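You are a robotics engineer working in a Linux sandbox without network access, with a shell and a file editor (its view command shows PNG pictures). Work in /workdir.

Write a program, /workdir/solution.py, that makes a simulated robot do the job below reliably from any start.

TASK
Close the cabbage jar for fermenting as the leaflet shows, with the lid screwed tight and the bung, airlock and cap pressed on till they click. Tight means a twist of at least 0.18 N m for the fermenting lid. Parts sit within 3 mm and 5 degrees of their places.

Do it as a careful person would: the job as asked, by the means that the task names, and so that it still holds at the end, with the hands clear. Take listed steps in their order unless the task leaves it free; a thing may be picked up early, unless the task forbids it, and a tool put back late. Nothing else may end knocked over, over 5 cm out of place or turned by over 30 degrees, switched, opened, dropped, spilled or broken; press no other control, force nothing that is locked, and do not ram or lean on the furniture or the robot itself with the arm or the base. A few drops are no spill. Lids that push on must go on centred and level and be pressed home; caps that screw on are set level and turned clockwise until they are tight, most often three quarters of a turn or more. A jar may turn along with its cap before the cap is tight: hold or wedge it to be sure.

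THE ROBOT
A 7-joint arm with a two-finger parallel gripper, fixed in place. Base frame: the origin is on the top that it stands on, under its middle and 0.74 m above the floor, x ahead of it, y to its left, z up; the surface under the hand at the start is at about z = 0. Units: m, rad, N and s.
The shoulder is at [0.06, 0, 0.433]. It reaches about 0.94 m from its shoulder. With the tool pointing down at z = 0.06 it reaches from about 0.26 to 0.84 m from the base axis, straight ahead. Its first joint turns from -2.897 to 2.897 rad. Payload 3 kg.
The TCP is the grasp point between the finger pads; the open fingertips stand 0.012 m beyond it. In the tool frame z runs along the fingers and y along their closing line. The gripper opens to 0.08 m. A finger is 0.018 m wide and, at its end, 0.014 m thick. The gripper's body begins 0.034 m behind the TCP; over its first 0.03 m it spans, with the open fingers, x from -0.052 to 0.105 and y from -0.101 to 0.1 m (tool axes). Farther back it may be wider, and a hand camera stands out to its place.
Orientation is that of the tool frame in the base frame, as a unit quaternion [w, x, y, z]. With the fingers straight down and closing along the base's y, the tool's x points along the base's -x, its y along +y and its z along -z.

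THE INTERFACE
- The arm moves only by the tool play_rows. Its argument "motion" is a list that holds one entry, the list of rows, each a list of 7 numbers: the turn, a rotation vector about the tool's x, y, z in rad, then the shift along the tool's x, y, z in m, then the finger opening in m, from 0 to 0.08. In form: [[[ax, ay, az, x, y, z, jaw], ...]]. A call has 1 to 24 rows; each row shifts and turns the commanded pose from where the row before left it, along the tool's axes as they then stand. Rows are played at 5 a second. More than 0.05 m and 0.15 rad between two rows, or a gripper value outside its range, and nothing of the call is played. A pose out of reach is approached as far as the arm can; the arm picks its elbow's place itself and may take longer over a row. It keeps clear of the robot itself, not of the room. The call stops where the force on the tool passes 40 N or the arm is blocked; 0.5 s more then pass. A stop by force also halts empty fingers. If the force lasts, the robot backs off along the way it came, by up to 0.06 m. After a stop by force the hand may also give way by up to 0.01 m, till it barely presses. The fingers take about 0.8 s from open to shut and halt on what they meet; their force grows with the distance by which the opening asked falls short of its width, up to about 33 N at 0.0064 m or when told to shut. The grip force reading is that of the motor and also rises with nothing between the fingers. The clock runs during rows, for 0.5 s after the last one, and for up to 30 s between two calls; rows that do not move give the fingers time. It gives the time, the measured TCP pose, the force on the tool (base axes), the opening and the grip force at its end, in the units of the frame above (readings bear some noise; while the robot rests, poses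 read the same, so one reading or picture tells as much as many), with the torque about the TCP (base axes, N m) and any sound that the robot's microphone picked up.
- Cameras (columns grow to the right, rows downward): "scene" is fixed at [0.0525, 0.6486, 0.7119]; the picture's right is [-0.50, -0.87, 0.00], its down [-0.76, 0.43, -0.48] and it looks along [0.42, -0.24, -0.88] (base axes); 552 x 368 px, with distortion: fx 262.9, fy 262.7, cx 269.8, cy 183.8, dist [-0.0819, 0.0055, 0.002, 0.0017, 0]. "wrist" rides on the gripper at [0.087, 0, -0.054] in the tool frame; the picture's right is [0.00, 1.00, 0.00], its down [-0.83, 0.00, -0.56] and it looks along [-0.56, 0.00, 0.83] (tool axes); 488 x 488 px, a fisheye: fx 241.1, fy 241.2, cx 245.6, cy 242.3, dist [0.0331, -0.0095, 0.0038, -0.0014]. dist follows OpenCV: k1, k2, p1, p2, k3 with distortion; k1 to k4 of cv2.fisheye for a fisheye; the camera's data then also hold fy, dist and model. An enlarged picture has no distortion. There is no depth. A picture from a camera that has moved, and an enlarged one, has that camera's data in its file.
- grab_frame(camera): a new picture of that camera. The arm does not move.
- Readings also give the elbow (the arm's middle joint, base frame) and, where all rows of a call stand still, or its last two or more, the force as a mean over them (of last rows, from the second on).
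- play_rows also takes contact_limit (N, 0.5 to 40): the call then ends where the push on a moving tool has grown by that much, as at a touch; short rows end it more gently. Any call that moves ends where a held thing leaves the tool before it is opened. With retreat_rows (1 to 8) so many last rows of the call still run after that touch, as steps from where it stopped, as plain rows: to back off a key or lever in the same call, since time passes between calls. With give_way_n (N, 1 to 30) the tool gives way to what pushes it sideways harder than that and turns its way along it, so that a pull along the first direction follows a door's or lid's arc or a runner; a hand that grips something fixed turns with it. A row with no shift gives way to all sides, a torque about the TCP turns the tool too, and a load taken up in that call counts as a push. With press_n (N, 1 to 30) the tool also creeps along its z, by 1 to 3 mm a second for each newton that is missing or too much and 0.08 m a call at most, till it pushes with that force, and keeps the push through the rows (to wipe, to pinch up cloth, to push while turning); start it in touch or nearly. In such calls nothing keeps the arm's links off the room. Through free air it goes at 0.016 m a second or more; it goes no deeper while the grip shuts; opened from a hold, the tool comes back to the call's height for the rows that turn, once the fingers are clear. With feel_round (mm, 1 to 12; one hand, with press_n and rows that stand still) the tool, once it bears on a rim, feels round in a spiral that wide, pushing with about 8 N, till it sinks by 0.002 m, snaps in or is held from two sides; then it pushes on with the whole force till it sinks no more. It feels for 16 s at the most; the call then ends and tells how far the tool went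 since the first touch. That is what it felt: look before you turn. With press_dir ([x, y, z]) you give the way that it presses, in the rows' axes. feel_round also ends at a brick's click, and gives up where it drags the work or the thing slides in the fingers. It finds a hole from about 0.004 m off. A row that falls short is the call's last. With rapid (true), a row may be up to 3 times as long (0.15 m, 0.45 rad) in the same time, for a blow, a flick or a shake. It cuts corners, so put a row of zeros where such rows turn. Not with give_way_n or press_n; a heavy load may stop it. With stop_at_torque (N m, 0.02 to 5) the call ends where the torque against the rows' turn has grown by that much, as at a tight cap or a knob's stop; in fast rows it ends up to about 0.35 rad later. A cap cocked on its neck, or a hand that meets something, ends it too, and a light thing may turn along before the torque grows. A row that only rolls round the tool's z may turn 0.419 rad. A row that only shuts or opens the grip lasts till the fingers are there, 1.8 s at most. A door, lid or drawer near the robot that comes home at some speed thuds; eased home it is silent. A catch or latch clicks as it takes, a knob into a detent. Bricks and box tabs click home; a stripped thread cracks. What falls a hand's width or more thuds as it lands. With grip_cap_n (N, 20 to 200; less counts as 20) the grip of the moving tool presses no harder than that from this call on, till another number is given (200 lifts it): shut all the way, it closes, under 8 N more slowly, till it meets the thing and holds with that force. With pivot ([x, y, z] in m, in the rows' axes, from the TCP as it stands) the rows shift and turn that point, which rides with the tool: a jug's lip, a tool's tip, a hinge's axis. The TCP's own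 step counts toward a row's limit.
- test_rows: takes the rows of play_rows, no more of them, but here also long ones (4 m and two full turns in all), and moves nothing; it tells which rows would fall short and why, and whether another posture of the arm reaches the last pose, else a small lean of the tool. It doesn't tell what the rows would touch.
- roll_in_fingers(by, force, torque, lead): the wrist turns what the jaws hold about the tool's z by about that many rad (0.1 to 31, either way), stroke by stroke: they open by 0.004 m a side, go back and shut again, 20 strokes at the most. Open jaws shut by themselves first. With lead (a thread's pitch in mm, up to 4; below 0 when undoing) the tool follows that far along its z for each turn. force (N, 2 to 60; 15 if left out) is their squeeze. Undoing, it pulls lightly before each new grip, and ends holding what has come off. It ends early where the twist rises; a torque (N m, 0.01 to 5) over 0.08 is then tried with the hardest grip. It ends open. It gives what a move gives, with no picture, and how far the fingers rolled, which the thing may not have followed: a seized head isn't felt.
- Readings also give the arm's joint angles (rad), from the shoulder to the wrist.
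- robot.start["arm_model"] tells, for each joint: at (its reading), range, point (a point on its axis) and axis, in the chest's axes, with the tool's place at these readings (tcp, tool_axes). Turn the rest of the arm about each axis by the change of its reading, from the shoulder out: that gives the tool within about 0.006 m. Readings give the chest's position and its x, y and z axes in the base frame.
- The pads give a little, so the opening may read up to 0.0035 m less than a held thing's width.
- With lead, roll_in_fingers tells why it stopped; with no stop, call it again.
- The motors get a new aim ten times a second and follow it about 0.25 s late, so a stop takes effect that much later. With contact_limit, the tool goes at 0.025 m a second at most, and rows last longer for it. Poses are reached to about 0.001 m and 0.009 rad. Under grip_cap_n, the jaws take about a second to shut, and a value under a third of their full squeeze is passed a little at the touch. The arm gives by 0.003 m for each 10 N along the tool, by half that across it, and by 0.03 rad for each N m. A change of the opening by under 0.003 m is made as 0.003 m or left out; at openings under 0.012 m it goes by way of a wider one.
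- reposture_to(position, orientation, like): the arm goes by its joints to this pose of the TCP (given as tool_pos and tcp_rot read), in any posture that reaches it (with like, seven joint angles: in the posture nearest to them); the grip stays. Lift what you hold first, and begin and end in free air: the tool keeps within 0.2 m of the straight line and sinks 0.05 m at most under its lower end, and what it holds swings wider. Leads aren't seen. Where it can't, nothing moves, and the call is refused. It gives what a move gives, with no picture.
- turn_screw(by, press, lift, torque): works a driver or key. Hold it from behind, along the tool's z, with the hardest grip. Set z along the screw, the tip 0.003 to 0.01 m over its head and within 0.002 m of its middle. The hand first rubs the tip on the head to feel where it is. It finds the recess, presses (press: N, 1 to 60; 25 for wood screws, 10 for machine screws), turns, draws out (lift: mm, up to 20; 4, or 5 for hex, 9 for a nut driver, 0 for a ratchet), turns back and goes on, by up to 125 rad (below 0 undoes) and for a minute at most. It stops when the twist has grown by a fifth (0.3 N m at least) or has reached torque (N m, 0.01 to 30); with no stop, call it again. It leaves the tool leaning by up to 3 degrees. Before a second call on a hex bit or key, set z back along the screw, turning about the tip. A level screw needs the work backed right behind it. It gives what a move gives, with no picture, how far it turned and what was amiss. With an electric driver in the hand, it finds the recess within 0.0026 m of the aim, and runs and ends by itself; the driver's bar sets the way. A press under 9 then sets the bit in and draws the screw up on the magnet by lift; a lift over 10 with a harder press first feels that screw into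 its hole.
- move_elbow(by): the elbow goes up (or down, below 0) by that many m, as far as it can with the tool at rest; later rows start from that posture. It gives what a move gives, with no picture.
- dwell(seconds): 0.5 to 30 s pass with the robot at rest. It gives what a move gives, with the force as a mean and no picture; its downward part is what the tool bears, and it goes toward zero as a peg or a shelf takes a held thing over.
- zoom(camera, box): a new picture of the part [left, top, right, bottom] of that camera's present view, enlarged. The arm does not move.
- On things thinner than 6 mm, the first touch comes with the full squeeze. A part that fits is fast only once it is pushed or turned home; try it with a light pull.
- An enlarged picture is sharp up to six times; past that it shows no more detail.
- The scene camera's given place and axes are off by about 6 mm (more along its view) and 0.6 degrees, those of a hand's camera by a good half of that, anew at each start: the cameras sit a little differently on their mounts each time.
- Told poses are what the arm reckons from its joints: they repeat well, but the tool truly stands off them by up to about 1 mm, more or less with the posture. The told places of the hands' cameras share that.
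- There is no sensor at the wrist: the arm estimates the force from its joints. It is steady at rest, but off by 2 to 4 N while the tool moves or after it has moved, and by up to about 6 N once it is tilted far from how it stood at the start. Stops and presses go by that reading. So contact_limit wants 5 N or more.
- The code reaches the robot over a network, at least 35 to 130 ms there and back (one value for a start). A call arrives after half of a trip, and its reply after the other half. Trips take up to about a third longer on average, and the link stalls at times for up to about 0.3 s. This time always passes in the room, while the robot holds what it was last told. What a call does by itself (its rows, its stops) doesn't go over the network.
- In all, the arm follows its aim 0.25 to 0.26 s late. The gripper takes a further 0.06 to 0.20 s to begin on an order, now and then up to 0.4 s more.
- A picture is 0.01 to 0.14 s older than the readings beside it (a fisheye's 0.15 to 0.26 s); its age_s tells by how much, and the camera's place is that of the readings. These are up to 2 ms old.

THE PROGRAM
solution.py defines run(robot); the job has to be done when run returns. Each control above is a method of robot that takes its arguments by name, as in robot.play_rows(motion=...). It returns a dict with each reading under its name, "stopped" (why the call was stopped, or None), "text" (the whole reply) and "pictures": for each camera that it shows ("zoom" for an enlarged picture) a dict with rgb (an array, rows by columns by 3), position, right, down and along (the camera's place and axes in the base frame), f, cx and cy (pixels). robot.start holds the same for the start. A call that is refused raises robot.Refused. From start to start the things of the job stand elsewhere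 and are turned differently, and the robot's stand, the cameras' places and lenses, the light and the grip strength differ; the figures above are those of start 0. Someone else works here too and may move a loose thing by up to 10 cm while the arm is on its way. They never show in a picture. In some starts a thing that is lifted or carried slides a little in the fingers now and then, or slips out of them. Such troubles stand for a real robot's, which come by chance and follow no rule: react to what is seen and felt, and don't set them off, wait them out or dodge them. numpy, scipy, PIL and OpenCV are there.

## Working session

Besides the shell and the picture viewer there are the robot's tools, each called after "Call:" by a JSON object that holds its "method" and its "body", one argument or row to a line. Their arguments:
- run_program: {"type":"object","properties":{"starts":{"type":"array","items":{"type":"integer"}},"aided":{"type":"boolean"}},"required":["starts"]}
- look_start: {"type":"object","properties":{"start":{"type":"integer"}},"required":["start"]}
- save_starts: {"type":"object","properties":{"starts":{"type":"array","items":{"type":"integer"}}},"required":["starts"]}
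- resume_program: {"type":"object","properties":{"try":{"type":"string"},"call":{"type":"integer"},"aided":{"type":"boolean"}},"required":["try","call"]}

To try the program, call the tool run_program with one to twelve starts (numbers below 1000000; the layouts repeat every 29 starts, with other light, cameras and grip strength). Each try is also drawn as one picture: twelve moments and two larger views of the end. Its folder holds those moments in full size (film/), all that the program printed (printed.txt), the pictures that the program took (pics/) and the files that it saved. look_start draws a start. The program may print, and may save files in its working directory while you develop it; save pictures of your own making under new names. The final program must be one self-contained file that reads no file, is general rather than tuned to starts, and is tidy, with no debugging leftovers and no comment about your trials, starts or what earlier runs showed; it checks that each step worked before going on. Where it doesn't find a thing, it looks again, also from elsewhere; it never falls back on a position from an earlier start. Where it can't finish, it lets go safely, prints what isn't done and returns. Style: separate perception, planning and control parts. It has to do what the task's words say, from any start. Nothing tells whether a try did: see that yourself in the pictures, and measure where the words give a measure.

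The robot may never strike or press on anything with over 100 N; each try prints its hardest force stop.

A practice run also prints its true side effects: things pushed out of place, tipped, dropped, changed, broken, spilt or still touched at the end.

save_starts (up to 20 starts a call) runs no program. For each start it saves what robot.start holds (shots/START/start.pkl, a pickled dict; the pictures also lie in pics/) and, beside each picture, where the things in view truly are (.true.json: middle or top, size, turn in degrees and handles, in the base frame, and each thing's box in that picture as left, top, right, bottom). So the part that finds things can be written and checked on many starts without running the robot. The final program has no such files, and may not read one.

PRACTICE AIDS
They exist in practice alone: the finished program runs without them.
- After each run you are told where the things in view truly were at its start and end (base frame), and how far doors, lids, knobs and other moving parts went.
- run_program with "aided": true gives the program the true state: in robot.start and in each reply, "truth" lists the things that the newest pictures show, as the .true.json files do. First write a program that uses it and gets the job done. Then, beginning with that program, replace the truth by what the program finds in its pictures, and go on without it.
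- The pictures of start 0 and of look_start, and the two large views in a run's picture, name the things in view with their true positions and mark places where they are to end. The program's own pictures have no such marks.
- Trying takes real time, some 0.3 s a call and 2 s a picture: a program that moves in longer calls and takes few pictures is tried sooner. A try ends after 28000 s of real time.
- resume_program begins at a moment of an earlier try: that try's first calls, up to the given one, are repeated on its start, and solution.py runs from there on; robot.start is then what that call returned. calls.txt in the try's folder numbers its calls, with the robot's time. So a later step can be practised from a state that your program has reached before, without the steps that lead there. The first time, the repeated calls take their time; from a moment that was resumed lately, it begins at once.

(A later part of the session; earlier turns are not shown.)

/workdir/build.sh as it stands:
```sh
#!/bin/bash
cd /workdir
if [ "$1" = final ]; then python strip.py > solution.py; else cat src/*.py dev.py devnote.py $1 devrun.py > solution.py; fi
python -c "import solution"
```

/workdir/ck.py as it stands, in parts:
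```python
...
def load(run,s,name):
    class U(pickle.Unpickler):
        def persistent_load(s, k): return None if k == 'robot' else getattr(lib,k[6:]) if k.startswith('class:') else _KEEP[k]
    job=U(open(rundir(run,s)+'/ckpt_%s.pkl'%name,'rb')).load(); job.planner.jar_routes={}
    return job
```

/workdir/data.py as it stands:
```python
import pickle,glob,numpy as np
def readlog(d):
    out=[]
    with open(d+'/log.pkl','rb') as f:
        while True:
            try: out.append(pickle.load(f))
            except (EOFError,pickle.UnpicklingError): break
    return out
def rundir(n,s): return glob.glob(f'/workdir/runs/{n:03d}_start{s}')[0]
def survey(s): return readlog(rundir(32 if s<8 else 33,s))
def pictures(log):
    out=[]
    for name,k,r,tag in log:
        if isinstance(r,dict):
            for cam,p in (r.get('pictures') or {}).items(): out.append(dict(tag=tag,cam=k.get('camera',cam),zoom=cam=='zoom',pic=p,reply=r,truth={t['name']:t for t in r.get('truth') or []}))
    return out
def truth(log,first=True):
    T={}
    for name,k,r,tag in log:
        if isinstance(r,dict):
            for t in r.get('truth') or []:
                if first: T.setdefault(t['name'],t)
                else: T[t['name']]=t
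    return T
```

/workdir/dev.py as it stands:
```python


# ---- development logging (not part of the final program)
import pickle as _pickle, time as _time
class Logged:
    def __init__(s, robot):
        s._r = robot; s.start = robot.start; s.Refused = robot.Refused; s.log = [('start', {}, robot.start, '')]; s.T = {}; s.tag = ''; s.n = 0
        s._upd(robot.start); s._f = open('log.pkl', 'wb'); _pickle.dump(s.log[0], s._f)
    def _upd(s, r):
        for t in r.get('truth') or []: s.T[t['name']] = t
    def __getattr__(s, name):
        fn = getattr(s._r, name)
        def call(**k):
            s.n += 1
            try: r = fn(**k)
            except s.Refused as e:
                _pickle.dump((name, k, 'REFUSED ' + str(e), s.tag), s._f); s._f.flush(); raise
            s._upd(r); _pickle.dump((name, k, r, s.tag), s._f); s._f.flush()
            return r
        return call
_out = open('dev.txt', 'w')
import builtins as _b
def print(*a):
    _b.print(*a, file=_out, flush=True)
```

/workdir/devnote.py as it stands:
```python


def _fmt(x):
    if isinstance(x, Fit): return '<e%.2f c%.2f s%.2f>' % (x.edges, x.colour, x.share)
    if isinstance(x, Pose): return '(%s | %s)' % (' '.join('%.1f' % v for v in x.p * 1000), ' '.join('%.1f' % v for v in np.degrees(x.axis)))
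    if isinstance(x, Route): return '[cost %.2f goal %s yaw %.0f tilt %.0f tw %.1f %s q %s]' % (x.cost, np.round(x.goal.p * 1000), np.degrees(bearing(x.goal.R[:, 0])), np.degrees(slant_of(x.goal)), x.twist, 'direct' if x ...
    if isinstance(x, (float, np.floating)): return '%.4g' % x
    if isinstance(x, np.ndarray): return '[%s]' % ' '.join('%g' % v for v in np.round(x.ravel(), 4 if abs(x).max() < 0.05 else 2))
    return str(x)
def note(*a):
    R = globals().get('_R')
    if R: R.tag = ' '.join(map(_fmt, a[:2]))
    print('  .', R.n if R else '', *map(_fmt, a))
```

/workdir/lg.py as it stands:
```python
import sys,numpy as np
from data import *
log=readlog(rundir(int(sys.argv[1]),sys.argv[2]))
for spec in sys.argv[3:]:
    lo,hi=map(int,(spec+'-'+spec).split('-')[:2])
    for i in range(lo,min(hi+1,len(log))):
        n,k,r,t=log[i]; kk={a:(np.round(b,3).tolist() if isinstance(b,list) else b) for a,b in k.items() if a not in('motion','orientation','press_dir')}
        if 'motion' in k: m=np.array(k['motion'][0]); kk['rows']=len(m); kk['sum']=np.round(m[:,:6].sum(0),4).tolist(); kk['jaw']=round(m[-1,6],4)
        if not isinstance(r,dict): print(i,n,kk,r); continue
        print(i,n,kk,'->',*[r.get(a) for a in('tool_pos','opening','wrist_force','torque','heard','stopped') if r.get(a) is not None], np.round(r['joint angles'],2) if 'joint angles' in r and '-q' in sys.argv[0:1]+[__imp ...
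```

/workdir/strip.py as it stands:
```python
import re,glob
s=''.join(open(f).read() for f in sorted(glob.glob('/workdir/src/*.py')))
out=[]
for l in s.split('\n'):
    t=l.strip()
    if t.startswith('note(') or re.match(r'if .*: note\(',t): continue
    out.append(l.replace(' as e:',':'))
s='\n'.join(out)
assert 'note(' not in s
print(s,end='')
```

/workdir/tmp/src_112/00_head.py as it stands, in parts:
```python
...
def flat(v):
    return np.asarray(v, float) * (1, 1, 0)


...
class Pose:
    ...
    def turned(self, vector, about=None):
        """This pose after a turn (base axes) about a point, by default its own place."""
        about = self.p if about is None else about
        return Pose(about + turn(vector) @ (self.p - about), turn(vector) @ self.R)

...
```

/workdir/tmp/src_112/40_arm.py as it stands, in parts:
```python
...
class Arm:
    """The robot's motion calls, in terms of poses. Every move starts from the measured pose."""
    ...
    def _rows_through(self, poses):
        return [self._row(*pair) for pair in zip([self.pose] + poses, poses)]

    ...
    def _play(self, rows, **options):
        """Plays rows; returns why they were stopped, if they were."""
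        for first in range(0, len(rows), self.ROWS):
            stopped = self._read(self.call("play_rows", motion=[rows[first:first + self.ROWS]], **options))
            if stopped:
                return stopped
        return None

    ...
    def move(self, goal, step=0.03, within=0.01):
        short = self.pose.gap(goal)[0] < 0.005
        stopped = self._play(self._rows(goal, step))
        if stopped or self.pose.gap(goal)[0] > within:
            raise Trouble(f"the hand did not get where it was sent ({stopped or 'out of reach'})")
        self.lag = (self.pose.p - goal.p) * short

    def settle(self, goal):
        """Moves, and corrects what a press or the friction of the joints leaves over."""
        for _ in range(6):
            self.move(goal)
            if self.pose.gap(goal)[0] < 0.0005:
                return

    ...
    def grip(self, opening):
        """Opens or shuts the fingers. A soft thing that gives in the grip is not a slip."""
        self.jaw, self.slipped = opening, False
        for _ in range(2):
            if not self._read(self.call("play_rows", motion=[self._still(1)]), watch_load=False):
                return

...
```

```bash
cd /workdir; cat $(ls -d runs/1*_start194 | tail -1)/dev.txt | cut -c1-150
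```

```text
0 W -34 > -9  w23.7 up1.0 c24.6/0 z2.1 n 3 o24.6/0>25.6 at [3 2] d [-1  0] w [-1  0] lid 89 
1 W -33 > -10 10:7.1 15:5.0 20:3.8 20:2.8 w22.3 up0.1 c24.8/1 z3.2 n 2 o24.4/0>24.4 at [2 1] d [0 0] w [ 0 -1] lid 88 
2 W -9 > -9 10:2.0 w23.9 z1.9 n 0 o0.0/0>23.9 at [0 1] d [0 0] w [0 0] lid 88 
3 W 13 > 12 10:4.3 w23.7 z4.3 n 0 o0.0/0>23.7 at [1 1] d [-1  0] w [0 0] lid 88 
4 W -7 > -6 10:5.0 w23.7 z4.5 n 0 o0.0/0>23.7 at [1 1] d [-1  0] w [0 0] lid 88 
5 W -12 > -12 10:1.1 w24.2 z0.6 n 0 o0.0/0>24.2 at [-2  1] d [1 0] w [0 0] lid 88 
6 W -33 > -8 10:3.6 15:1.6 20:0.4 w22.5 up0.0 c24.6/0 z-0.1 n 3 o24.6/1>25.1 at [-2  0] d [0 1] w [0 0] lid 88 
7 W -15 > -15 10:1.5 w23.9 z1.6 n 0 o0.0/0>23.9 at [-4  1] d [0 0] w [0 0] lid 88 
8 W -11 > -11 10:0.7 w24.2 z0.5 n 0 o0.0/0>24.2 at [-4  1] d [-1  0] w [-1  0] lid 88 
9 W -15 > -15 10:0.9 w24.2 z0.8 n 0 o0.0/0>24.2 at [-5 -1] d [0 0] w [0 0] lid 87 
10 W 12 > 10 10:3.8 w22.7 z3.8 n 0 o0.0/0>22.7 at [-4  0] d [0 0] w [0 0] lid 88 
11 W -11 > -11 10:1.8 w23.9 z1.3 n 0 o0.0/0>23.9 at [-6  0] d [0 0] w [ 1 -1] lid 87 
12 W 14 > 12 10:4.0 w23.4 z4.0 n 0 o0.0/0>23.4 at [-6  0] d [1 0] w [ 1 -1] lid 87 
13 W 15 > 15 10:5.3 w23.9 z5.0 n 0 o0.0/0>23.9 at [-7 -1] d [1 0] w [0 1] lid 87 
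14 W -8 > -6 10:5.5 w23.8 z5.2 n 0 o0.0/0>23.8 at [-7  0] d [0 0] w [0 1] lid 87 
15 W 12 > -1 10:10.3 w23.9 up0.0 c23.9/0 z12.0 n 16 o23.7/0>23.7 at [-6 -1] d [0 0] w [ 1 -1] lid 87 
16 W 41 > 23 10:0.8 w21.0 up1.0 c23.9/0 z3.3 n 16 o23.9/0>23.9 at [-4  0] d [-1  0] w [0 0] lid 87 
17 W -36 > 0 10:-0.6 w22.8 up0.8 c24.9/0 z1.0 n 16 o24.8/0>24.8 at [-6 -1] d [ 4 -1] w [ 4 -2] lid 87 
18 W -24 > -16 10:3.8 15:1.1 w20.9 up0.9 c23.9/0 z0.9 n 16 o23.9/0>23.9 at [-1 -2] d [-1  1] w [0 1] lid 87 
19 W 33 > 6 10:-0.2 w26.7 up0.6 c27.2/15 z1.6 n 16 o27.2/14>27.2 at [-3 -2] d [0 0] w [0 0] lid 87 
20 W -7 > 8 10:2.9 15:-0.3 w26.3 up0.9 c26.5/10 z0.1 n 16 o26.5/10>26.5 at [-3 -2] d [0 0] w [0 0] lid 87 
21 W -32 > -22 10:2.7 15:-0.3 w26.0 up1.2 c25.8/4 z0.7 n 16 o25.8/4>25.8 at [-3 -2] d [0 0] w [0 0] lid 87 
22 W 33 > 44 10:3.9 15:1.9 20:0.8 w24.9 up0.6 c25.5/5 z0.7 n 16 o25.2/4>25.2 at [-4 -2] d [0 0] w [0 0] lid 87 
23 W 32 > -19 10:2.4 15:2.3 20:2.0 20:1.9 w20.9 up1.1 c23.8/0 z3.0 n 16 o23.8/0>23.8 at [-4 -2] d [0 0] w [0 0] lid 87 
24 W 24 > -3 10:-1.1 w24.6 up0.3 c24.9/22 z-0.6 n 16 o24.4/27>24.4 at [-4 -3] d [0 0] w [0 0] lid 87 
25 W -30 > -27 10:-0.4 w26.5 up0.7 c26.2/9 z1.1 n 16 o26.0/10>26.0 at [-4 -3] d [0 1] w [-1  1] lid 88 
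26 W -43 > -36 10:5.0 15:2.1 20:1.4 20:0.9 w26.2 up0.9 c26.6/10 z2.0 n 16 o26.6/10>26.6 at [-5 -3] d [0 0] w [-1  0] lid 88 
27 W -2 > 6 10:4.8 15:1.7 20:1.0 w24.5 up1.0 c24.2/25 z1.7 n 16 o23.7/24>23.7 at [-5 -3] d [-1  0] w [0 0] lid 88 
28 W -8 > -38 10:3.7 15:-1.1 w20.9 up0.1 c23.9/0 z-1.2 n 16 o24.9/3>24.8 at [-6 -3] d [1 0] w [1 0] lid 88 
29 W -38 > 41 10:5.5 15:5.5 20:5.5 20:5.5 w24.4 up0.0 c24.5/1 z5.5 n 16 o23.9/25>23.9 at [-1  2] d [0 1] w [0 0] lid 88 
  . 1237 cpu 3.59 MB 99
```

```bash
cd /workdir; cat > x34.py <<'E'

def run(robot):
    r = robot.grab_frame(camera="wrist"); r2 = robot.grab_frame(camera="scene")
E
./build.sh x34.py; python lg.py 102 194 171-184 215-219 | cut -c1-260
```

```text
171 play_rows {'rows': 1, 'sum': [-0.0, 0.0, -0.0, -0.0005, 0.0, 0.003], 'jaw': np.float64(0.0)} -> [0.3276, -0.0497, 0.1709] 0.009 [-1.6, -1.4, 0.7] [0.35, -0.35, 0.17]  
172 play_rows {'rows': 1, 'sum': [0.0017, -0.001, 0.0002, -0.0003, -0.0001, 0.0028], 'jaw': np.float64(0.0)} -> [0.3271, -0.0487, 0.1678] 0.009 [-0.7, -1.7, 1.0] [0.25, -0.19, 0.05]  
173 play_rows {'contact_limit': 6, 'rows': 11, 'sum': [-0.0, 0.0, -0.0, -0.0024, -0.0001, 0.0103], 'jaw': np.float64(0.0)} -> [0.3275, -0.0491, 0.1645] 0.009 [-1.6, -1.3, 0.2] [0.26, -0.26, 0.0] stopped in row 6: the force on the tool changed by as much as was
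174 play_rows {'contact_limit': 6, 'rows': 8, 'sum': [-0.0, 0.0, -0.0, -0.0015, -0.0003, 0.0071], 'jaw': np.float64(0.0)} -> [0.3275, -0.0492, 0.1645] 0.009 [-1.8, -1.7, -0.2] [0.27, -0.29, 0.0] stopped in row 2: the force on the tool changed by as much as was
175 play_rows {'rows': 4, 'sum': [0.0, 0.0, 0.0, 0.0012, 0.0, -0.0059], 'jaw': np.float64(0.0)} -> [0.3271, -0.049, 0.1709] 0.009 [-1.4, -1.2, -1.7] [0.28, -0.32, 0.04]  
176 play_rows {'rows': 1, 'sum': [0.0017, -0.001, 0.0002, 0.0017, 0.0003, -0.0103], 'jaw': np.float64(0.0)} -> [0.3273, -0.0489, 0.1807] 0.009 [-1.3, -1.2, -2.9] [0.33, -0.24, 0.06]  
177 dwell {'seconds': 0.5} -> [0.3273, -0.049, 0.1806] 0.009 [-1.1, -1.1, -2.7] [0.3, -0.23, 0.07]  
178 zoom {'camera': 'wrist', 'box': [56, 220, 252, 416]} ->  
179 play_rows {'rows': 1, 'sum': [-0.0022, -0.0013, -0.0037, -0.0008, -0.0003, 0.0046], 'jaw': np.float64(0.0)} -> [0.327, -0.0491, 0.1759] 0.009 [-1.0, -0.7, -1.5] [0.19, -0.31, 0.08]  
180 play_rows {'rows': 1, 'sum': [-0.0, 0.0, -0.0, -0.0007, 0.0001, 0.003], 'jaw': np.float64(0.0)} -> [0.3273, -0.049, 0.173] 0.009 [-1.0, 0.3, -1.0] [0.06, -0.33, 0.06]  
181 play_rows {'rows': 1, 'sum': [-0.0, 0.0, -0.0, -0.0006, -0.0001, 0.003], 'jaw': np.float64(0.0)} -> [0.3274, -0.0491, 0.1696] 0.009 [-1.6, -0.2, -0.5] [0.08, -0.41, 0.14]  
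182 play_rows {'rows': 1, 'sum': [-0.0, 0.0, -0.0, -0.0004, -0.0001, 0.0024], 'jaw': np.float64(0.0)} -> [0.3269, -0.0489, 0.1677] 0.009 [-2.0, -0.1, -0.4] [0.08, -0.33, 0.17]  
183 play_rows {'contact_limit': 6, 'rows': 11, 'sum': [-0.0, 0.0, -0.0, -0.0023, 0.0, 0.0105], 'jaw': np.float64(0.0)} -> [0.327, -0.0491, 0.1573] 0.009 [-1.3, -1.6, -0.1] [0.18, -0.35, 0.11] stopped in row 11: the force on the tool changed by as much as was a
184 play_rows {'rows': 1, 'sum': [0.0, 0.0, 0.0, 0.0, 0.0, 0.0], 'jaw': np.float64(0.021)} -> [0.3271, -0.0492, 0.1573] 0.0209 [-1.4, -1.7, 0.1] [0.17, -0.37, 0.11]  
215 play_rows {'rows': 1, 'sum': [0.0, 0.0, 0.0, -0.0007, -0.0003, 0.0029], 'jaw': np.float64(0.0)} -> [0.2943, -0.0664, 0.1972] 0.044 [0.2, 0.4, 0.3] [0.11, -0.23, 0.28]  
216 play_rows {'rows': 1, 'sum': [0.0, 0.0, 0.0, -0.0004, -0.0001, 0.0026], 'jaw': np.float64(0.0)} -> [0.2941, -0.0673, 0.1938] 0.044 [-0.6, 0.6, 0.3] [0.16, -0.22, 0.26]  
217 play_rows {'contact_limit': 6, 'rows': 24, 'sum': [0.0, 0.0, 0.0, -0.0068, 0.0003, 0.0221], 'jaw': np.float64(0.0)} -> [0.2932, -0.0669, 0.1792] 0.044 [-5.2, 1.9, 2.2] [-0.05, -0.3, 0.26] stopped in row 18: the force on the tool changed by as much as was a
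218 play_rows {'stop_at_torque': 0.4, 'rows': 16, 'sum': [-0.4652, 0.0005, 1.4973, -0.0005, 0.0, 0.0012], 'jaw': np.float64(0.0)} -> [0.2939, -0.0663, 0.1778] 0.044 [-3.8, 2.2, 1.6] [0.2, -0.22, 0.13]  
219 play_rows {'rows': 1, 'sum': [0.0, 0.0, 0.0, 0.0, 0.0, 0.0], 'jaw': np.float64(0.06)} -> [0.2938, -0.0662, 0.1777] 0.0599 [-0.5, -0.4, -1.8] [0.14, -0.17, 0.15]  
```

Call:
{"method": "resume_program", "body": {
  "try": "102_start194",
  "call": 217,
  "aided": true
}}

```text
start 194: the program ran to its end; ended at 397 s after 2 calls; force stops 0; side effects: kr lid is still touched; picture: runs/115_start194/film.png
truly, at the start (base frame, m): follower disc middle [0.654, 0.151, 0.025], turned -137.0 degrees; stoneware weight middle [0.221, 0.058, 0.02], turned 19.0 degrees; rim seal middle [0.433, -0.024, 0.006], turned -118.0 degrees; airlock bell middle [0.216, -0.186, 0.016], turned -117.0 degrees; fermenting lid middle [0.415, 0.154, 0.021], turned 142.0 degrees; rubber bung middle [0.194, -0.132, 0.011], turned -143.0 degrees; airlock middle [0.254, -0.223, 0.017], turned -131.0 degrees; airlock cap middle [-0.055, -0.216, 0.008], turned -129.0 degrees; leaflet middle [0.556, -0.196, 0.133], turned -146.0 degrees; cabbage jar middle [0.293, -0.067, 0.079], turned -135.0 degrees
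truly, at the end (base frame, m): follower disc middle [0.294, -0.067, 0.119], turned 12.0 degrees; stoneware weight middle [0.294, -0.065, 0.119], turned -18.0 degrees; airlock bell middle [0.216, -0.186, 0.016], turned -117.0 degrees; fermenting lid middle [0.293, -0.067, 0.158], turned 141.0 degrees; rubber bung middle [0.194, -0.132, 0.011], turned -143.0 degrees; airlock middle [0.254, -0.223, 0.017], turned -131.0 degrees; airlock cap middle [-0.055, -0.216, 0.008], turned -129.0 degrees; cabbage jar middle [0.293, -0.067, 0.079], turned -135.0 degrees; leaflet middle [0.556, -0.196, 0.133], turned -146.0 degrees; drying block middle [0.049, -0.29, 0.011], turned -135.0 degrees
```

Call:
{"method": "resume_program", "body": {
  "try": "102_start194",
  "call": 334,
  "aided": true
}}

```text
start 194: the program ran to its end; ended at 579 s after 2 calls; force stops 0; side effects: kr bung is still touched; picture: runs/116_start194/film.png
truly, at the start (base frame, m): follower disc middle [0.654, 0.151, 0.025], turned -137.0 degrees; stoneware weight middle [0.221, 0.058, 0.02], turned 19.0 degrees; rim seal middle [0.433, -0.024, 0.006], turned -118.0 degrees; airlock bell middle [0.216, -0.186, 0.016], turned -117.0 degrees; fermenting lid middle [0.415, 0.154, 0.021], turned 142.0 degrees; rubber bung middle [0.194, -0.132, 0.011], turned -143.0 degrees; airlock middle [0.254, -0.223, 0.017], turned -131.0 degrees; airlock cap middle [-0.055, -0.216, 0.008], turned -129.0 degrees; leaflet middle [0.556, -0.196, 0.133], turned -146.0 degrees; cabbage jar middle [0.293, -0.067, 0.079], turned -135.0 degrees
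truly, at the end (base frame, m): follower disc middle [0.296, -0.065, 0.119], turned 8.0 degrees; stoneware weight middle [0.296, -0.064, 0.119], turned -23.0 degrees; airlock bell middle [0.216, -0.186, 0.016], turned -117.0 degrees; fermenting lid middle [0.293, -0.067, 0.151], turned -51.0 degrees; rubber bung middle [0.294, -0.067, 0.185], turned -85.0 degrees; airlock middle [0.254, -0.223, 0.017], turned -131.0 degrees; airlock cap middle [-0.055, -0.216, 0.008], turned -129.0 degrees; cabbage jar middle [0.293, -0.067, 0.079], turned -140.0 degrees; leaflet middle [0.556, -0.196, 0.133], turned -146.0 degrees; drying block middle [0.049, -0.29, 0.011], turned -135.0 degrees
```

```bash
cd /workdir; python lg.py 102 194 228-231 237-238 244-246 251-253 263-265 273-277 334-340 | sed "s/np.float64//; s/play_rows//; s/'rows'/r/" | cut -c1-230
```

```text
228  {r: 1, 'sum': [-0.003, 0.002, 0.0049, -0.0001, 0.0003, 0.0002], 'jaw': (0.06)} -> [0.2941, -0.0657, 0.1792] 0.0599 [-3.0, -0.9, -0.9] [-0.07, -0.56, 0.1]  
229  {r: 1, 'sum': [0.0, 0.0, 0.0, 0.0, 0.0, 0.0], 'jaw': (0.0)} -> [0.2937, -0.0662, 0.1791] 0.044 [-2.0, -1.0, -0.7] [0.12, -0.41, 0.14]  
230  {'stop_at_torque': 0.4, r: 16, 'sum': [-0.4628, -0.0025, 1.4974, -0.0002, 0.0002, 0.0017], 'jaw': (0.0)} -> [0.2936, -0.0664, 0.1778] 0.044 [-1.7, -1.2, 6.0] [0.17, -0.22, 0.0]  
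231  {r: 1, 'sum': [0.0, 0.0, 0.0, 0.0, 0.0, 0.0], 'jaw': (0.06)} -> [0.2935, -0.0664, 0.1777] 0.0599 [-1.7, -1.4, 1.6] [0.16, -0.21, -0.04]  
237  {r: 1, 'sum': [0.0, 0.0, 0.0, 0.0, 0.0, 0.0], 'jaw': (0.0)} -> [0.293, -0.0666, 0.1771] 0.044 [-2.6, -0.8, -1.2] [0.1, -0.34, 0.13]  
238  {'stop_at_torque': 0.4, r: 16, 'sum': [-0.469, -0.001, 1.5007, -0.001, 0.0001, 0.0015], 'jaw': (0.0)} -> [0.2933, -0.0657, 0.1758] 0.044 [-1.4, 0.5, 1.3] [0.33, -0.22, 0.19]  
244  {r: 1, 'sum': [0.0, 0.0, 0.0, 0.0, 0.0, 0.0], 'jaw': (0.0)} -> [0.2933, -0.0664, 0.1762] 0.044 [0.0, 0.1, 0.8] [0.08, -0.26, 0.05]  
245  {'stop_at_torque': 0.4, r: 16, 'sum': [-0.4709, 0.0092, 1.4937, -0.0006, 0.0002, 0.0013], 'jaw': (0.0)} -> [0.2934, -0.0661, 0.1749] 0.044 [-3.4, -5.1, 2.1] [0.34, -0.4, 0.05]  
246  {r: 1, 'sum': [0.0, 0.0, 0.0, 0.0, 0.0, 0.0], 'jaw': (0.06)} -> [0.2933, -0.0661, 0.1748] 0.0599 [-2.2, -1.4, -0.9] [0.34, -0.37, 0.05]  
251  {r: 1, 'sum': [0.0, 0.0, 0.0, 0.0, 0.0, 0.0], 'jaw': (0.0)} -> [0.2933, -0.0663, 0.1745] 0.044 [-1.9, -0.4, 0.1] [0.02, -0.22, 0.29]  
252  {'stop_at_torque': 0.4, r: 16, 'sum': [-0.4669, 0.0058, 1.5018, -0.0005, 0.0002, 0.0015], 'jaw': (0.0)} -> [0.2932, -0.0663, 0.1734] 0.044 [-5.0, 0.5, 8.0] [0.29, -0.62, -0.06]  
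253  {r: 1, 'sum': [0.0, 0.0, 0.0, 0.0, 0.0, 0.0], 'jaw': (0.06)} -> [0.2933, -0.0662, 0.1723] 0.0599 [-1.8, -1.3, -0.8] [0.24, -0.33, 0.07]  
263  {r: 1, 'sum': [0.0, 0.0, 0.0, 0.0, 0.0, 0.0], 'jaw': (0.0)} -> [0.2934, -0.066, 0.1745] 0.0437 [-4.0, 0.2, 2.7] [0.04, -0.23, 0.22]  
264  {'stop_at_torque': 0.4, r: 16, 'sum': [-0.4611, 0.0022, 1.5008, -0.0001, 0.0, 0.0012], 'jaw': (0.0)} -> [0.2934, -0.0665, 0.1732] 0.0437 [-2.9, 0.5, 0.8] [0.28, -0.51, 0.11]  
265  {r: 1, 'sum': [0.0, 0.0, 0.0, 0.0, 0.0, 0.0], 'jaw': (0.06)} -> [0.293, -0.0662, 0.172] 0.0596 [-2.3, -1.5, -1.7] [0.25, -0.21, 0.15]  
273  {r: 1, 'sum': [0.0, 0.0, 0.0, 0.0, 0.0, 0.0], 'jaw': (0.0)} -> [0.2941, -0.0668, 0.1723] 0.044 [-1.8, -0.9, -0.7] [-0.07, -0.46, 0.14]  
274  {'stop_at_torque': 0.4, r: 16, 'sum': [-0.4638, -0.0002, 1.501, -0.0004, 0.0003, 0.0016], 'jaw': (0.0)} -> [0.2941, -0.0669, 0.1719] 0.0442 [-1.0, -1.2, -0.8] [-0.07, -0.3, -0.21] stopped in row 4: the torque grew by the amou
275  {'stop_at_torque': 0.5, r: 24, 'sum': [-0.2768, 0.0039, 0.8975, -0.0002, 0.0004, 0.0012], 'jaw': (0.0)} -> [0.2942, -0.0669, 0.1719] 0.0442 [-1.8, -0.3, -0.6] [-0.26, -0.35, -0.03] stopped in row 3: the torque grew by the amo
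276  {r: 1, 'sum': [0.0, 0.0, 0.0, 0.0, 0.0, 0.0], 'jaw': (0.056)} -> [0.2942, -0.0668, 0.1719] 0.0561 [-1.7, -0.4, -0.5] [0.13, -0.25, 0.13]  
277  {r: 3, 'sum': [0.0, 0.0, 0.0, 0.0112, -0.0001, -0.0357], 'jaw': (0.056)} -> [0.2939, -0.0667, 0.2096] 0.0561 [-1.7, -0.3, -1.2] [0.08, -0.45, 0.14]  
334  {r: 1, 'sum': [-0.0003, -0.0001, 0.0019, -0.0004, 0.0002, 0.0026], 'jaw': (0.0215)} -> [0.2932, -0.0666, 0.2014] 0.0241 [-1.0, 0.2, -0.4] [0.06, -0.14, 0.18]  
335  {'contact_limit': 10, r: 12, 'sum': [-0.0003, -0.0001, 0.0019, -0.0017, -0.0002, 0.0055], 'jaw': (0.0215)} -> [0.2922, -0.0666, 0.1946] 0.0241 [-0.9, -1.1, 0.3] [0.26, -0.29, 0.18]  
336  {r: 1, 'sum': [0.0, 0.0, 0.0, 0.0, 0.0, 0.0], 'jaw': (0.0)} -> [0.2922, -0.0666, 0.1946] 0.0237 [-0.8, -1.1, 0.3] [0.34, -0.24, 0.19]  
337  {'press_n': 10, r: 8, 'sum': [0.0, 0.0, 0.0, 0.0, 0.0, 0.0], 'jaw': (0.0)} -> [0.2929, -0.0666, 0.1897] 0.0237 [-4.0, -2.6, 8.4] [0.23, -0.27, 0.23]  
338  {'press_n': 4, r: 8, 'sum': [0.0, 0.0, 0.0, 0.0, 0.0, 0.0], 'jaw': (0.0)} -> [0.2929, -0.0666, 0.1897] 0.0237 [-2.6, 0.7, 4.6] [0.21, -0.3, 0.17]  
339  {r: 1, 'sum': [0.0, 0.0, 0.0, 0.0004, -0.0, -0.0013], 'jaw': (0.0)} -> [0.292, -0.0668, 0.1909] 0.0237 [-0.4, 0.3, -0.8] [0.18, -0.26, 0.2]  
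340  {r: 1, 'sum': [0.0, 0.0, 0.0, 0.0, 0.0, 0.0], 'jaw': (0.0232)} -> [0.292, -0.0668, 0.1909] 0.0237 [-0.1, 0.4, -0.8] [0.17, -0.26, 0.2]  
```

```bash
cd /workdir; cat > x35.py <<'E'

def run(robot):
    log = []
    with open('/workdir/runs/102_start194/log.pkl', 'rb') as f:
        while len(log) < 278: log.append(_pickle.load(f))
    last = None
    for n in range(218, 278):
        name, k, r, _ = log[n]
        if name != 'play_rows': continue
        r = robot.play_rows(**k)
        if 'stop_at_torque' in k or not np.array(k['motion'][0])[:, :6].any():
            T = {t['name'].split()[-1]: t for t in robot.grab_frame(camera="scene").get('truth') or []}
            s = ' '.join('%s(%.0f %.0f %.0f y%.0f)' % (n, *(np.array(T[n]['centre']) * 1000), T[n]['yaw']) for n in ('jar', 'disc', 'weight', 'lid') if n in T)
            if s != last: print(n, 'twist' if 'stop_at_torque' in k else 'grip %.0f' % (1000 * k['motion'][0][0][6]), s, r['wrist_force'], r.get('heard') or '')
            last = s
E
./build.sh x35.py
```

```text
(no output)
```

Call:
{"method": "resume_program", "body": {
  "try": "102_start194",
  "call": 217,
  "aided": true
}}

```text
start 194: the program ran to its end; ended at 481 s after 69 calls; force stops 0; side effects: none; picture: runs/117_start194/film.png
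truly, at the start (base frame, m): follower disc middle [0.654, 0.151, 0.025], turned -137.0 degrees; stoneware weight middle [0.221, 0.058, 0.02], turned 19.0 degrees; rim seal middle [0.433, -0.024, 0.006], turned -118.0 degrees; airlock bell middle [0.216, -0.186, 0.016], turned -117.0 degrees; fermenting lid middle [0.415, 0.154, 0.021], turned 142.0 degrees; rubber bung middle [0.194, -0.132, 0.011], turned -143.0 degrees; airlock middle [0.254, -0.223, 0.017], turned -131.0 degrees; airlock cap middle [-0.055, -0.216, 0.008], turned -129.0 degrees; leaflet middle [0.556, -0.196, 0.133], turned -146.0 degrees; cabbage jar middle [0.293, -0.067, 0.079], turned -135.0 degrees
truly, at the end (base frame, m): follower disc middle [0.294, -0.066, 0.119], turned 7.0 degrees; stoneware weight middle [0.294, -0.065, 0.119], turned -23.0 degrees; airlock bell middle [0.216, -0.186, 0.016], turned -117.0 degrees; fermenting lid middle [0.293, -0.067, 0.151], turned -51.0 degrees; rubber bung middle [0.194, -0.132, 0.011], turned -143.0 degrees; airlock middle [0.254, -0.223, 0.017], turned -131.0 degrees; airlock cap middle [-0.055, -0.216, 0.008], turned -129.0 degrees; cabbage jar middle [0.293, -0.067, 0.079], turned -140.0 degrees; leaflet middle [0.556, -0.196, 0.133], turned -146.0 degrees; drying block middle [0.049, -0.29, 0.011], turned -135.0 degrees
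246 grip 60 jar(293 -66 79 y-136) disc(294 -65 119 y11) weight(294 -64 119 y-19) lid(293 -66 153 y141) [-1.9, 
252 twist jar(293 -66 79 y-136) disc(294 -65 119 y11) weight(294 -64 119 y-19) lid(293 -66 152 y51) [-1.1, 1.2
264 twist jar(293 -67 79 y-137) disc(294 -66 119 y10) weight(293 -65 119 y-20) lid(293 -67 151 y-39) [0.2, -0.
265 grip 60 jar(293 -67 79 y-137) disc(294 -66 119 y10) lid(293 -67 151 y-40) [-1.2, -0.2, -0.2]
273 grip 0 jar(293 -67 79 y-137) disc(294 -66 119 y10) weight(293 -65 119 y-20) lid(293 -67 151 y-40) [-3.5, -
274 twist jar(293 -67 79 y-140) disc(294 -66 119 y7) weight(294 -65 119 y-23) lid(293 -67 151 y-51) [-1.5, -2.
```

```bash
cd /workdir; cat $(ls -d runs/1*_start194 | tail -1)/dev.txt | cut -c1-170
```

```text
218 twist jar(294 -67 79 y-136) disc(295 -66 120 y11) weight(294 -65 119 y-19) lid(294 -67 157 y51) [-2.7, 3.4, -0.1] 
219 grip 60 jar(294 -66 79 y-136) disc(294 -66 119 y11) weight(294 -65 119 y-19) lid(294 -66 157 y51) [-0.5, 0.0, -2.1] 
230 twist jar(294 -66 79 y-136) disc(294 -66 119 y11) weight(294 -65 119 y-19) lid(293 -66 156 y-39) [1.9, 0.8, 2.3] 
231 grip 60 jar(294 -66 79 y-136) disc(294 -66 119 y11) weight(294 -65 119 y-19) lid(294 -66 156 y-39) [-1.7, -1.2, -0.5] 
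237 grip 0 jar(294 -66 79 y-136) disc(294 -66 119 y11) weight(294 -64 119 y-19) lid(294 -66 156 y-39) [-2.6, 0.3, -0.2] 
238 twist jar(294 -66 79 y-136) disc(294 -66 119 y11) weight(294 -64 119 y-19) lid(294 -66 155 y-129) [-2.8, 0.6, 4.2] 
244 grip 0 jar(294 -66 79 y-136) disc(294 -65 119 y11) weight(294 -64 119 y-19) lid(294 -66 155 y-129) [-0.3, -0.6, -1.6] 
245 twist jar(293 -66 79 y-136) disc(294 -65 119 y11) weight(294 -64 119 y-19) lid(294 -66 153 y141) [-2.3, -5.0, 1.8] 
246 grip 60 jar(293 -66 79 y-136) disc(294 -65 119 y11) weight(294 -64 119 y-19) lid(293 -66 153 y141) [-1.9, -1.8, -1.1] 
252 twist jar(293 -66 79 y-136) disc(294 -65 119 y11) weight(294 -64 119 y-19) lid(293 -66 152 y51) [-1.1, 1.2, 2.9] 
264 twist jar(293 -67 79 y-137) disc(294 -66 119 y10) weight(293 -65 119 y-20) lid(293 -67 151 y-39) [0.2, -0.4, -1.2] 
265 grip 60 jar(293 -67 79 y-137) disc(294 -66 119 y10) lid(293 -67 151 y-40) [-1.2, -0.2, -0.2] 
273 grip 0 jar(293 -67 79 y-137) disc(294 -66 119 y10) weight(293 -65 119 y-20) lid(293 -67 151 y-40) [-3.5, -1.9, -1.5] 
274 twist jar(293 -67 79 y-140) disc(294 -66 119 y7) weight(294 -65 119 y-23) lid(293 -67 151 y-51) [-1.5, -2.8, -1.1] 
  . 69 cpu 0.3154 MB 128
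```

```bash
cd /workdir; ./build.sh x34.py
```

```text
(no output)
```

Call:
{"method": "resume_program", "body": {
  "try": "102_start194",
  "call": 273,
  "aided": true
}}

```text
start 194: the program ran to its end; ended at 482 s after 2 calls; force stops 0; side effects: kr lid is still touched; picture: runs/118_start194/film.png
truly, at the start (base frame, m): follower disc middle [0.654, 0.151, 0.025], turned -137.0 degrees; stoneware weight middle [0.221, 0.058, 0.02], turned 19.0 degrees; rim seal middle [0.433, -0.024, 0.006], turned -118.0 degrees; airlock bell middle [0.216, -0.186, 0.016], turned -117.0 degrees; fermenting lid middle [0.415, 0.154, 0.021], turned 142.0 degrees; rubber bung middle [0.194, -0.132, 0.011], turned -143.0 degrees; airlock middle [0.254, -0.223, 0.017], turned -131.0 degrees; airlock cap middle [-0.055, -0.216, 0.008], turned -129.0 degrees; leaflet middle [0.556, -0.196, 0.133], turned -146.0 degrees; cabbage jar middle [0.293, -0.067, 0.079], turned -135.0 degrees
truly, at the end (base frame, m): follower disc middle [0.296, -0.065, 0.119], turned 12.0 degrees; airlock bell middle [0.216, -0.186, 0.016], turned -117.0 degrees; fermenting lid middle [0.294, -0.067, 0.151], turned -39.0 degrees; rubber bung middle [0.194, -0.132, 0.011], turned -143.0 degrees; airlock middle [0.254, -0.223, 0.017], turned -131.0 degrees; airlock cap middle [-0.055, -0.216, 0.008], turned -129.0 degrees; cabbage jar middle [0.294, -0.067, 0.079], turned -136.0 degrees; leaflet middle [0.556, -0.196, 0.133], turned -146.0 degrees; drying block middle [0.049, -0.29, 0.011], turned -135.0 degrees
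```

Call:
{"method": "resume_program", "body": {
  "try": "102_start194",
  "call": 231,
  "aided": true
}}

```text
start 194: the program ran to its end; ended at 419 s after 2 calls; force stops 0; side effects: none; picture: runs/119_start194/film.png
truly, at the start (base frame, m): follower disc middle [0.654, 0.151, 0.025], turned -137.0 degrees; stoneware weight middle [0.221, 0.058, 0.02], turned 19.0 degrees; rim seal middle [0.433, -0.024, 0.006], turned -118.0 degrees; airlock bell middle [0.216, -0.186, 0.016], turned -117.0 degrees; fermenting lid middle [0.415, 0.154, 0.021], turned 142.0 degrees; rubber bung middle [0.194, -0.132, 0.011], turned -143.0 degrees; airlock middle [0.254, -0.223, 0.017], turned -131.0 degrees; airlock cap middle [-0.055, -0.216, 0.008], turned -129.0 degrees; leaflet middle [0.556, -0.196, 0.133], turned -146.0 degrees; cabbage jar middle [0.293, -0.067, 0.079], turned -135.0 degrees
truly, at the end (base frame, m): follower disc middle [0.294, -0.065, 0.119], turned 11.0 degrees; stoneware weight middle [0.294, -0.064, 0.119], turned -20.0 degrees; airlock bell middle [0.216, -0.186, 0.016], turned -117.0 degrees; fermenting lid middle [0.294, -0.067, 0.156], turned -39.0 degrees; rubber bung middle [0.194, -0.132, 0.011], turned -143.0 degrees; airlock middle [0.254, -0.223, 0.017], turned -131.0 degrees; airlock cap middle [-0.055, -0.216, 0.008], turned -129.0 degrees; cabbage jar middle [0.294, -0.067, 0.079], turned -136.0 degrees; leaflet middle [0.556, -0.196, 0.133], turned -146.0 degrees; drying block middle [0.049, -0.29, 0.011], turned -135.0 degrees
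```

```bash
cd /workdir; cat > x36.py <<'E'

def run(robot):
    rng = np.random.default_rng(1)
    arm = Arm(robot); arm.jaw = 0.06; p0 = arm.pose; c = np.array([0.2937, -0.0666, 0.175])
    def rel():
        T = {t['name'].split()[-1]: t for t in robot.grab_frame(camera="scene").get('truth') or []}
        return '%d,%d' % tuple(np.round((np.array(T['disc']['centre']) - T['jar']['centre'])[:2] * 1000))
    out = []
    for i in range(24):
        arm.move(p0 + flat(rng.normal(0, 0.0007, 3))); arm.grip(0.0); arm.grip(0.06); out.append(rel())
    print('grip', *out)
    for step in (0.1, 0.05):
        out = []; arm.grip(0.06); arm.settle(p0); arm.grip(0.0); base = arm.pose
        for i in range(20):
            a0, a1 = (0, 1.2) if i % 2 == 0 else (1.2, 0)
            poses = [base.turned(Z * a, c) + Z * a * 0.0045 / 6.28 for a in np.linspace(a0, a1, 1 + round(1.2 / step))[1:]]
            arm._play(arm._rows_through(poses)); out.append(rel())
        print('twist', step, *out, arm.reading['wrist_force'])
E
./build.sh x36.py
```

```text
(no output)
```

Call:
{"method": "resume_program", "body": {
  "try": "102_start194",
  "call": 231,
  "aided": true
}}

```text
start 194: the program ran to its end; ended at 693 s after 189 calls; force stops 0; side effects: kr lid is still touched; picture: runs/120_start194/film.png
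truly, at the start (base frame, m): follower disc middle [0.654, 0.151, 0.025], turned -137.0 degrees; stoneware weight middle [0.221, 0.058, 0.02], turned 19.0 degrees; rim seal middle [0.433, -0.024, 0.006], turned -118.0 degrees; airlock bell middle [0.216, -0.186, 0.016], turned -117.0 degrees; fermenting lid middle [0.415, 0.154, 0.021], turned 142.0 degrees; rubber bung middle [0.194, -0.132, 0.011], turned -143.0 degrees; airlock middle [0.254, -0.223, 0.017], turned -131.0 degrees; airlock cap middle [-0.055, -0.216, 0.008], turned -129.0 degrees; leaflet middle [0.556, -0.196, 0.133], turned -146.0 degrees; cabbage jar middle [0.293, -0.067, 0.079], turned -135.0 degrees
truly, at the end (base frame, m): follower disc middle [0.299, -0.064, 0.119], turned 10.0 degrees; airlock bell middle [0.216, -0.186, 0.016], turned -117.0 degrees; fermenting lid middle [0.293, -0.067, 0.156], turned -44.0 degrees; rubber bung middle [0.194, -0.132, 0.011], turned -143.0 degrees; airlock middle [0.254, -0.223, 0.017], turned -131.0 degrees; airlock cap middle [-0.055, -0.216, 0.008], turned -129.0 degrees; cabbage jar middle [0.293, -0.067, 0.079], turned -138.0 degrees; leaflet middle [0.556, -0.196, 0.133], turned -146.0 degrees; drying block middle [0.049, -0.29, 0.011], turned -135.0 degrees
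grip 0,2 0,1 0,1 0,1 0,1 0,1 2,1 2,1 1,2 3,3 -1,-2 2,0 2,0 2,0 2,0 2,0 3,1 3,0 3,1 3,1 4,2 4,2 6,3 6,3
twist 0.1 6,3 6,3 5,3 6,3 5,3 6,3 5,3 6,3 5,3 6,3 6,3 6,3 6,3 6,3 6,3 6,3 5,3 6,3 5,3 6,2 [-2.0, -1.8, -2.4]
twist 0.05 6,3 6,3 6,3 5,3 5,3 5,3 6,3 5,3 5,3 5,3 5,3 6,3 6,3 6,3 6,3 6,3 6,3 6,3 6,3 6,3 [-1.9, 0.6, 4.6]
```

```bash
cd /workdir; cat $(ls -d runs/1*_start194 | tail -1)/dev.txt | cut -c1-270
```

```text
grip 0,2 0,1 0,1 0,1 0,1 0,1 2,1 2,1 1,2 3,3 -1,-2 2,0 2,0 2,0 2,0 2,0 3,1 3,0 3,1 3,1 4,2 4,2 6,3 6,3
twist 0.1 6,3 6,3 5,3 6,3 5,3 6,3 5,3 6,3 5,3 6,3 6,3 6,3 6,3 6,3 6,3 6,3 5,3 6,3 5,3 6,2 [-2.0, -1.8, -2.4]
twist 0.05 6,3 6,3 6,3 5,3 5,3 5,3 6,3 5,3 5,3 5,3 5,3 6,3 6,3 6,3 6,3 6,3 6,3 6,3 6,3 6,3 [-1.9, 0.6, 4.6]
  . 189 cpu 0.9866 MB 99
```

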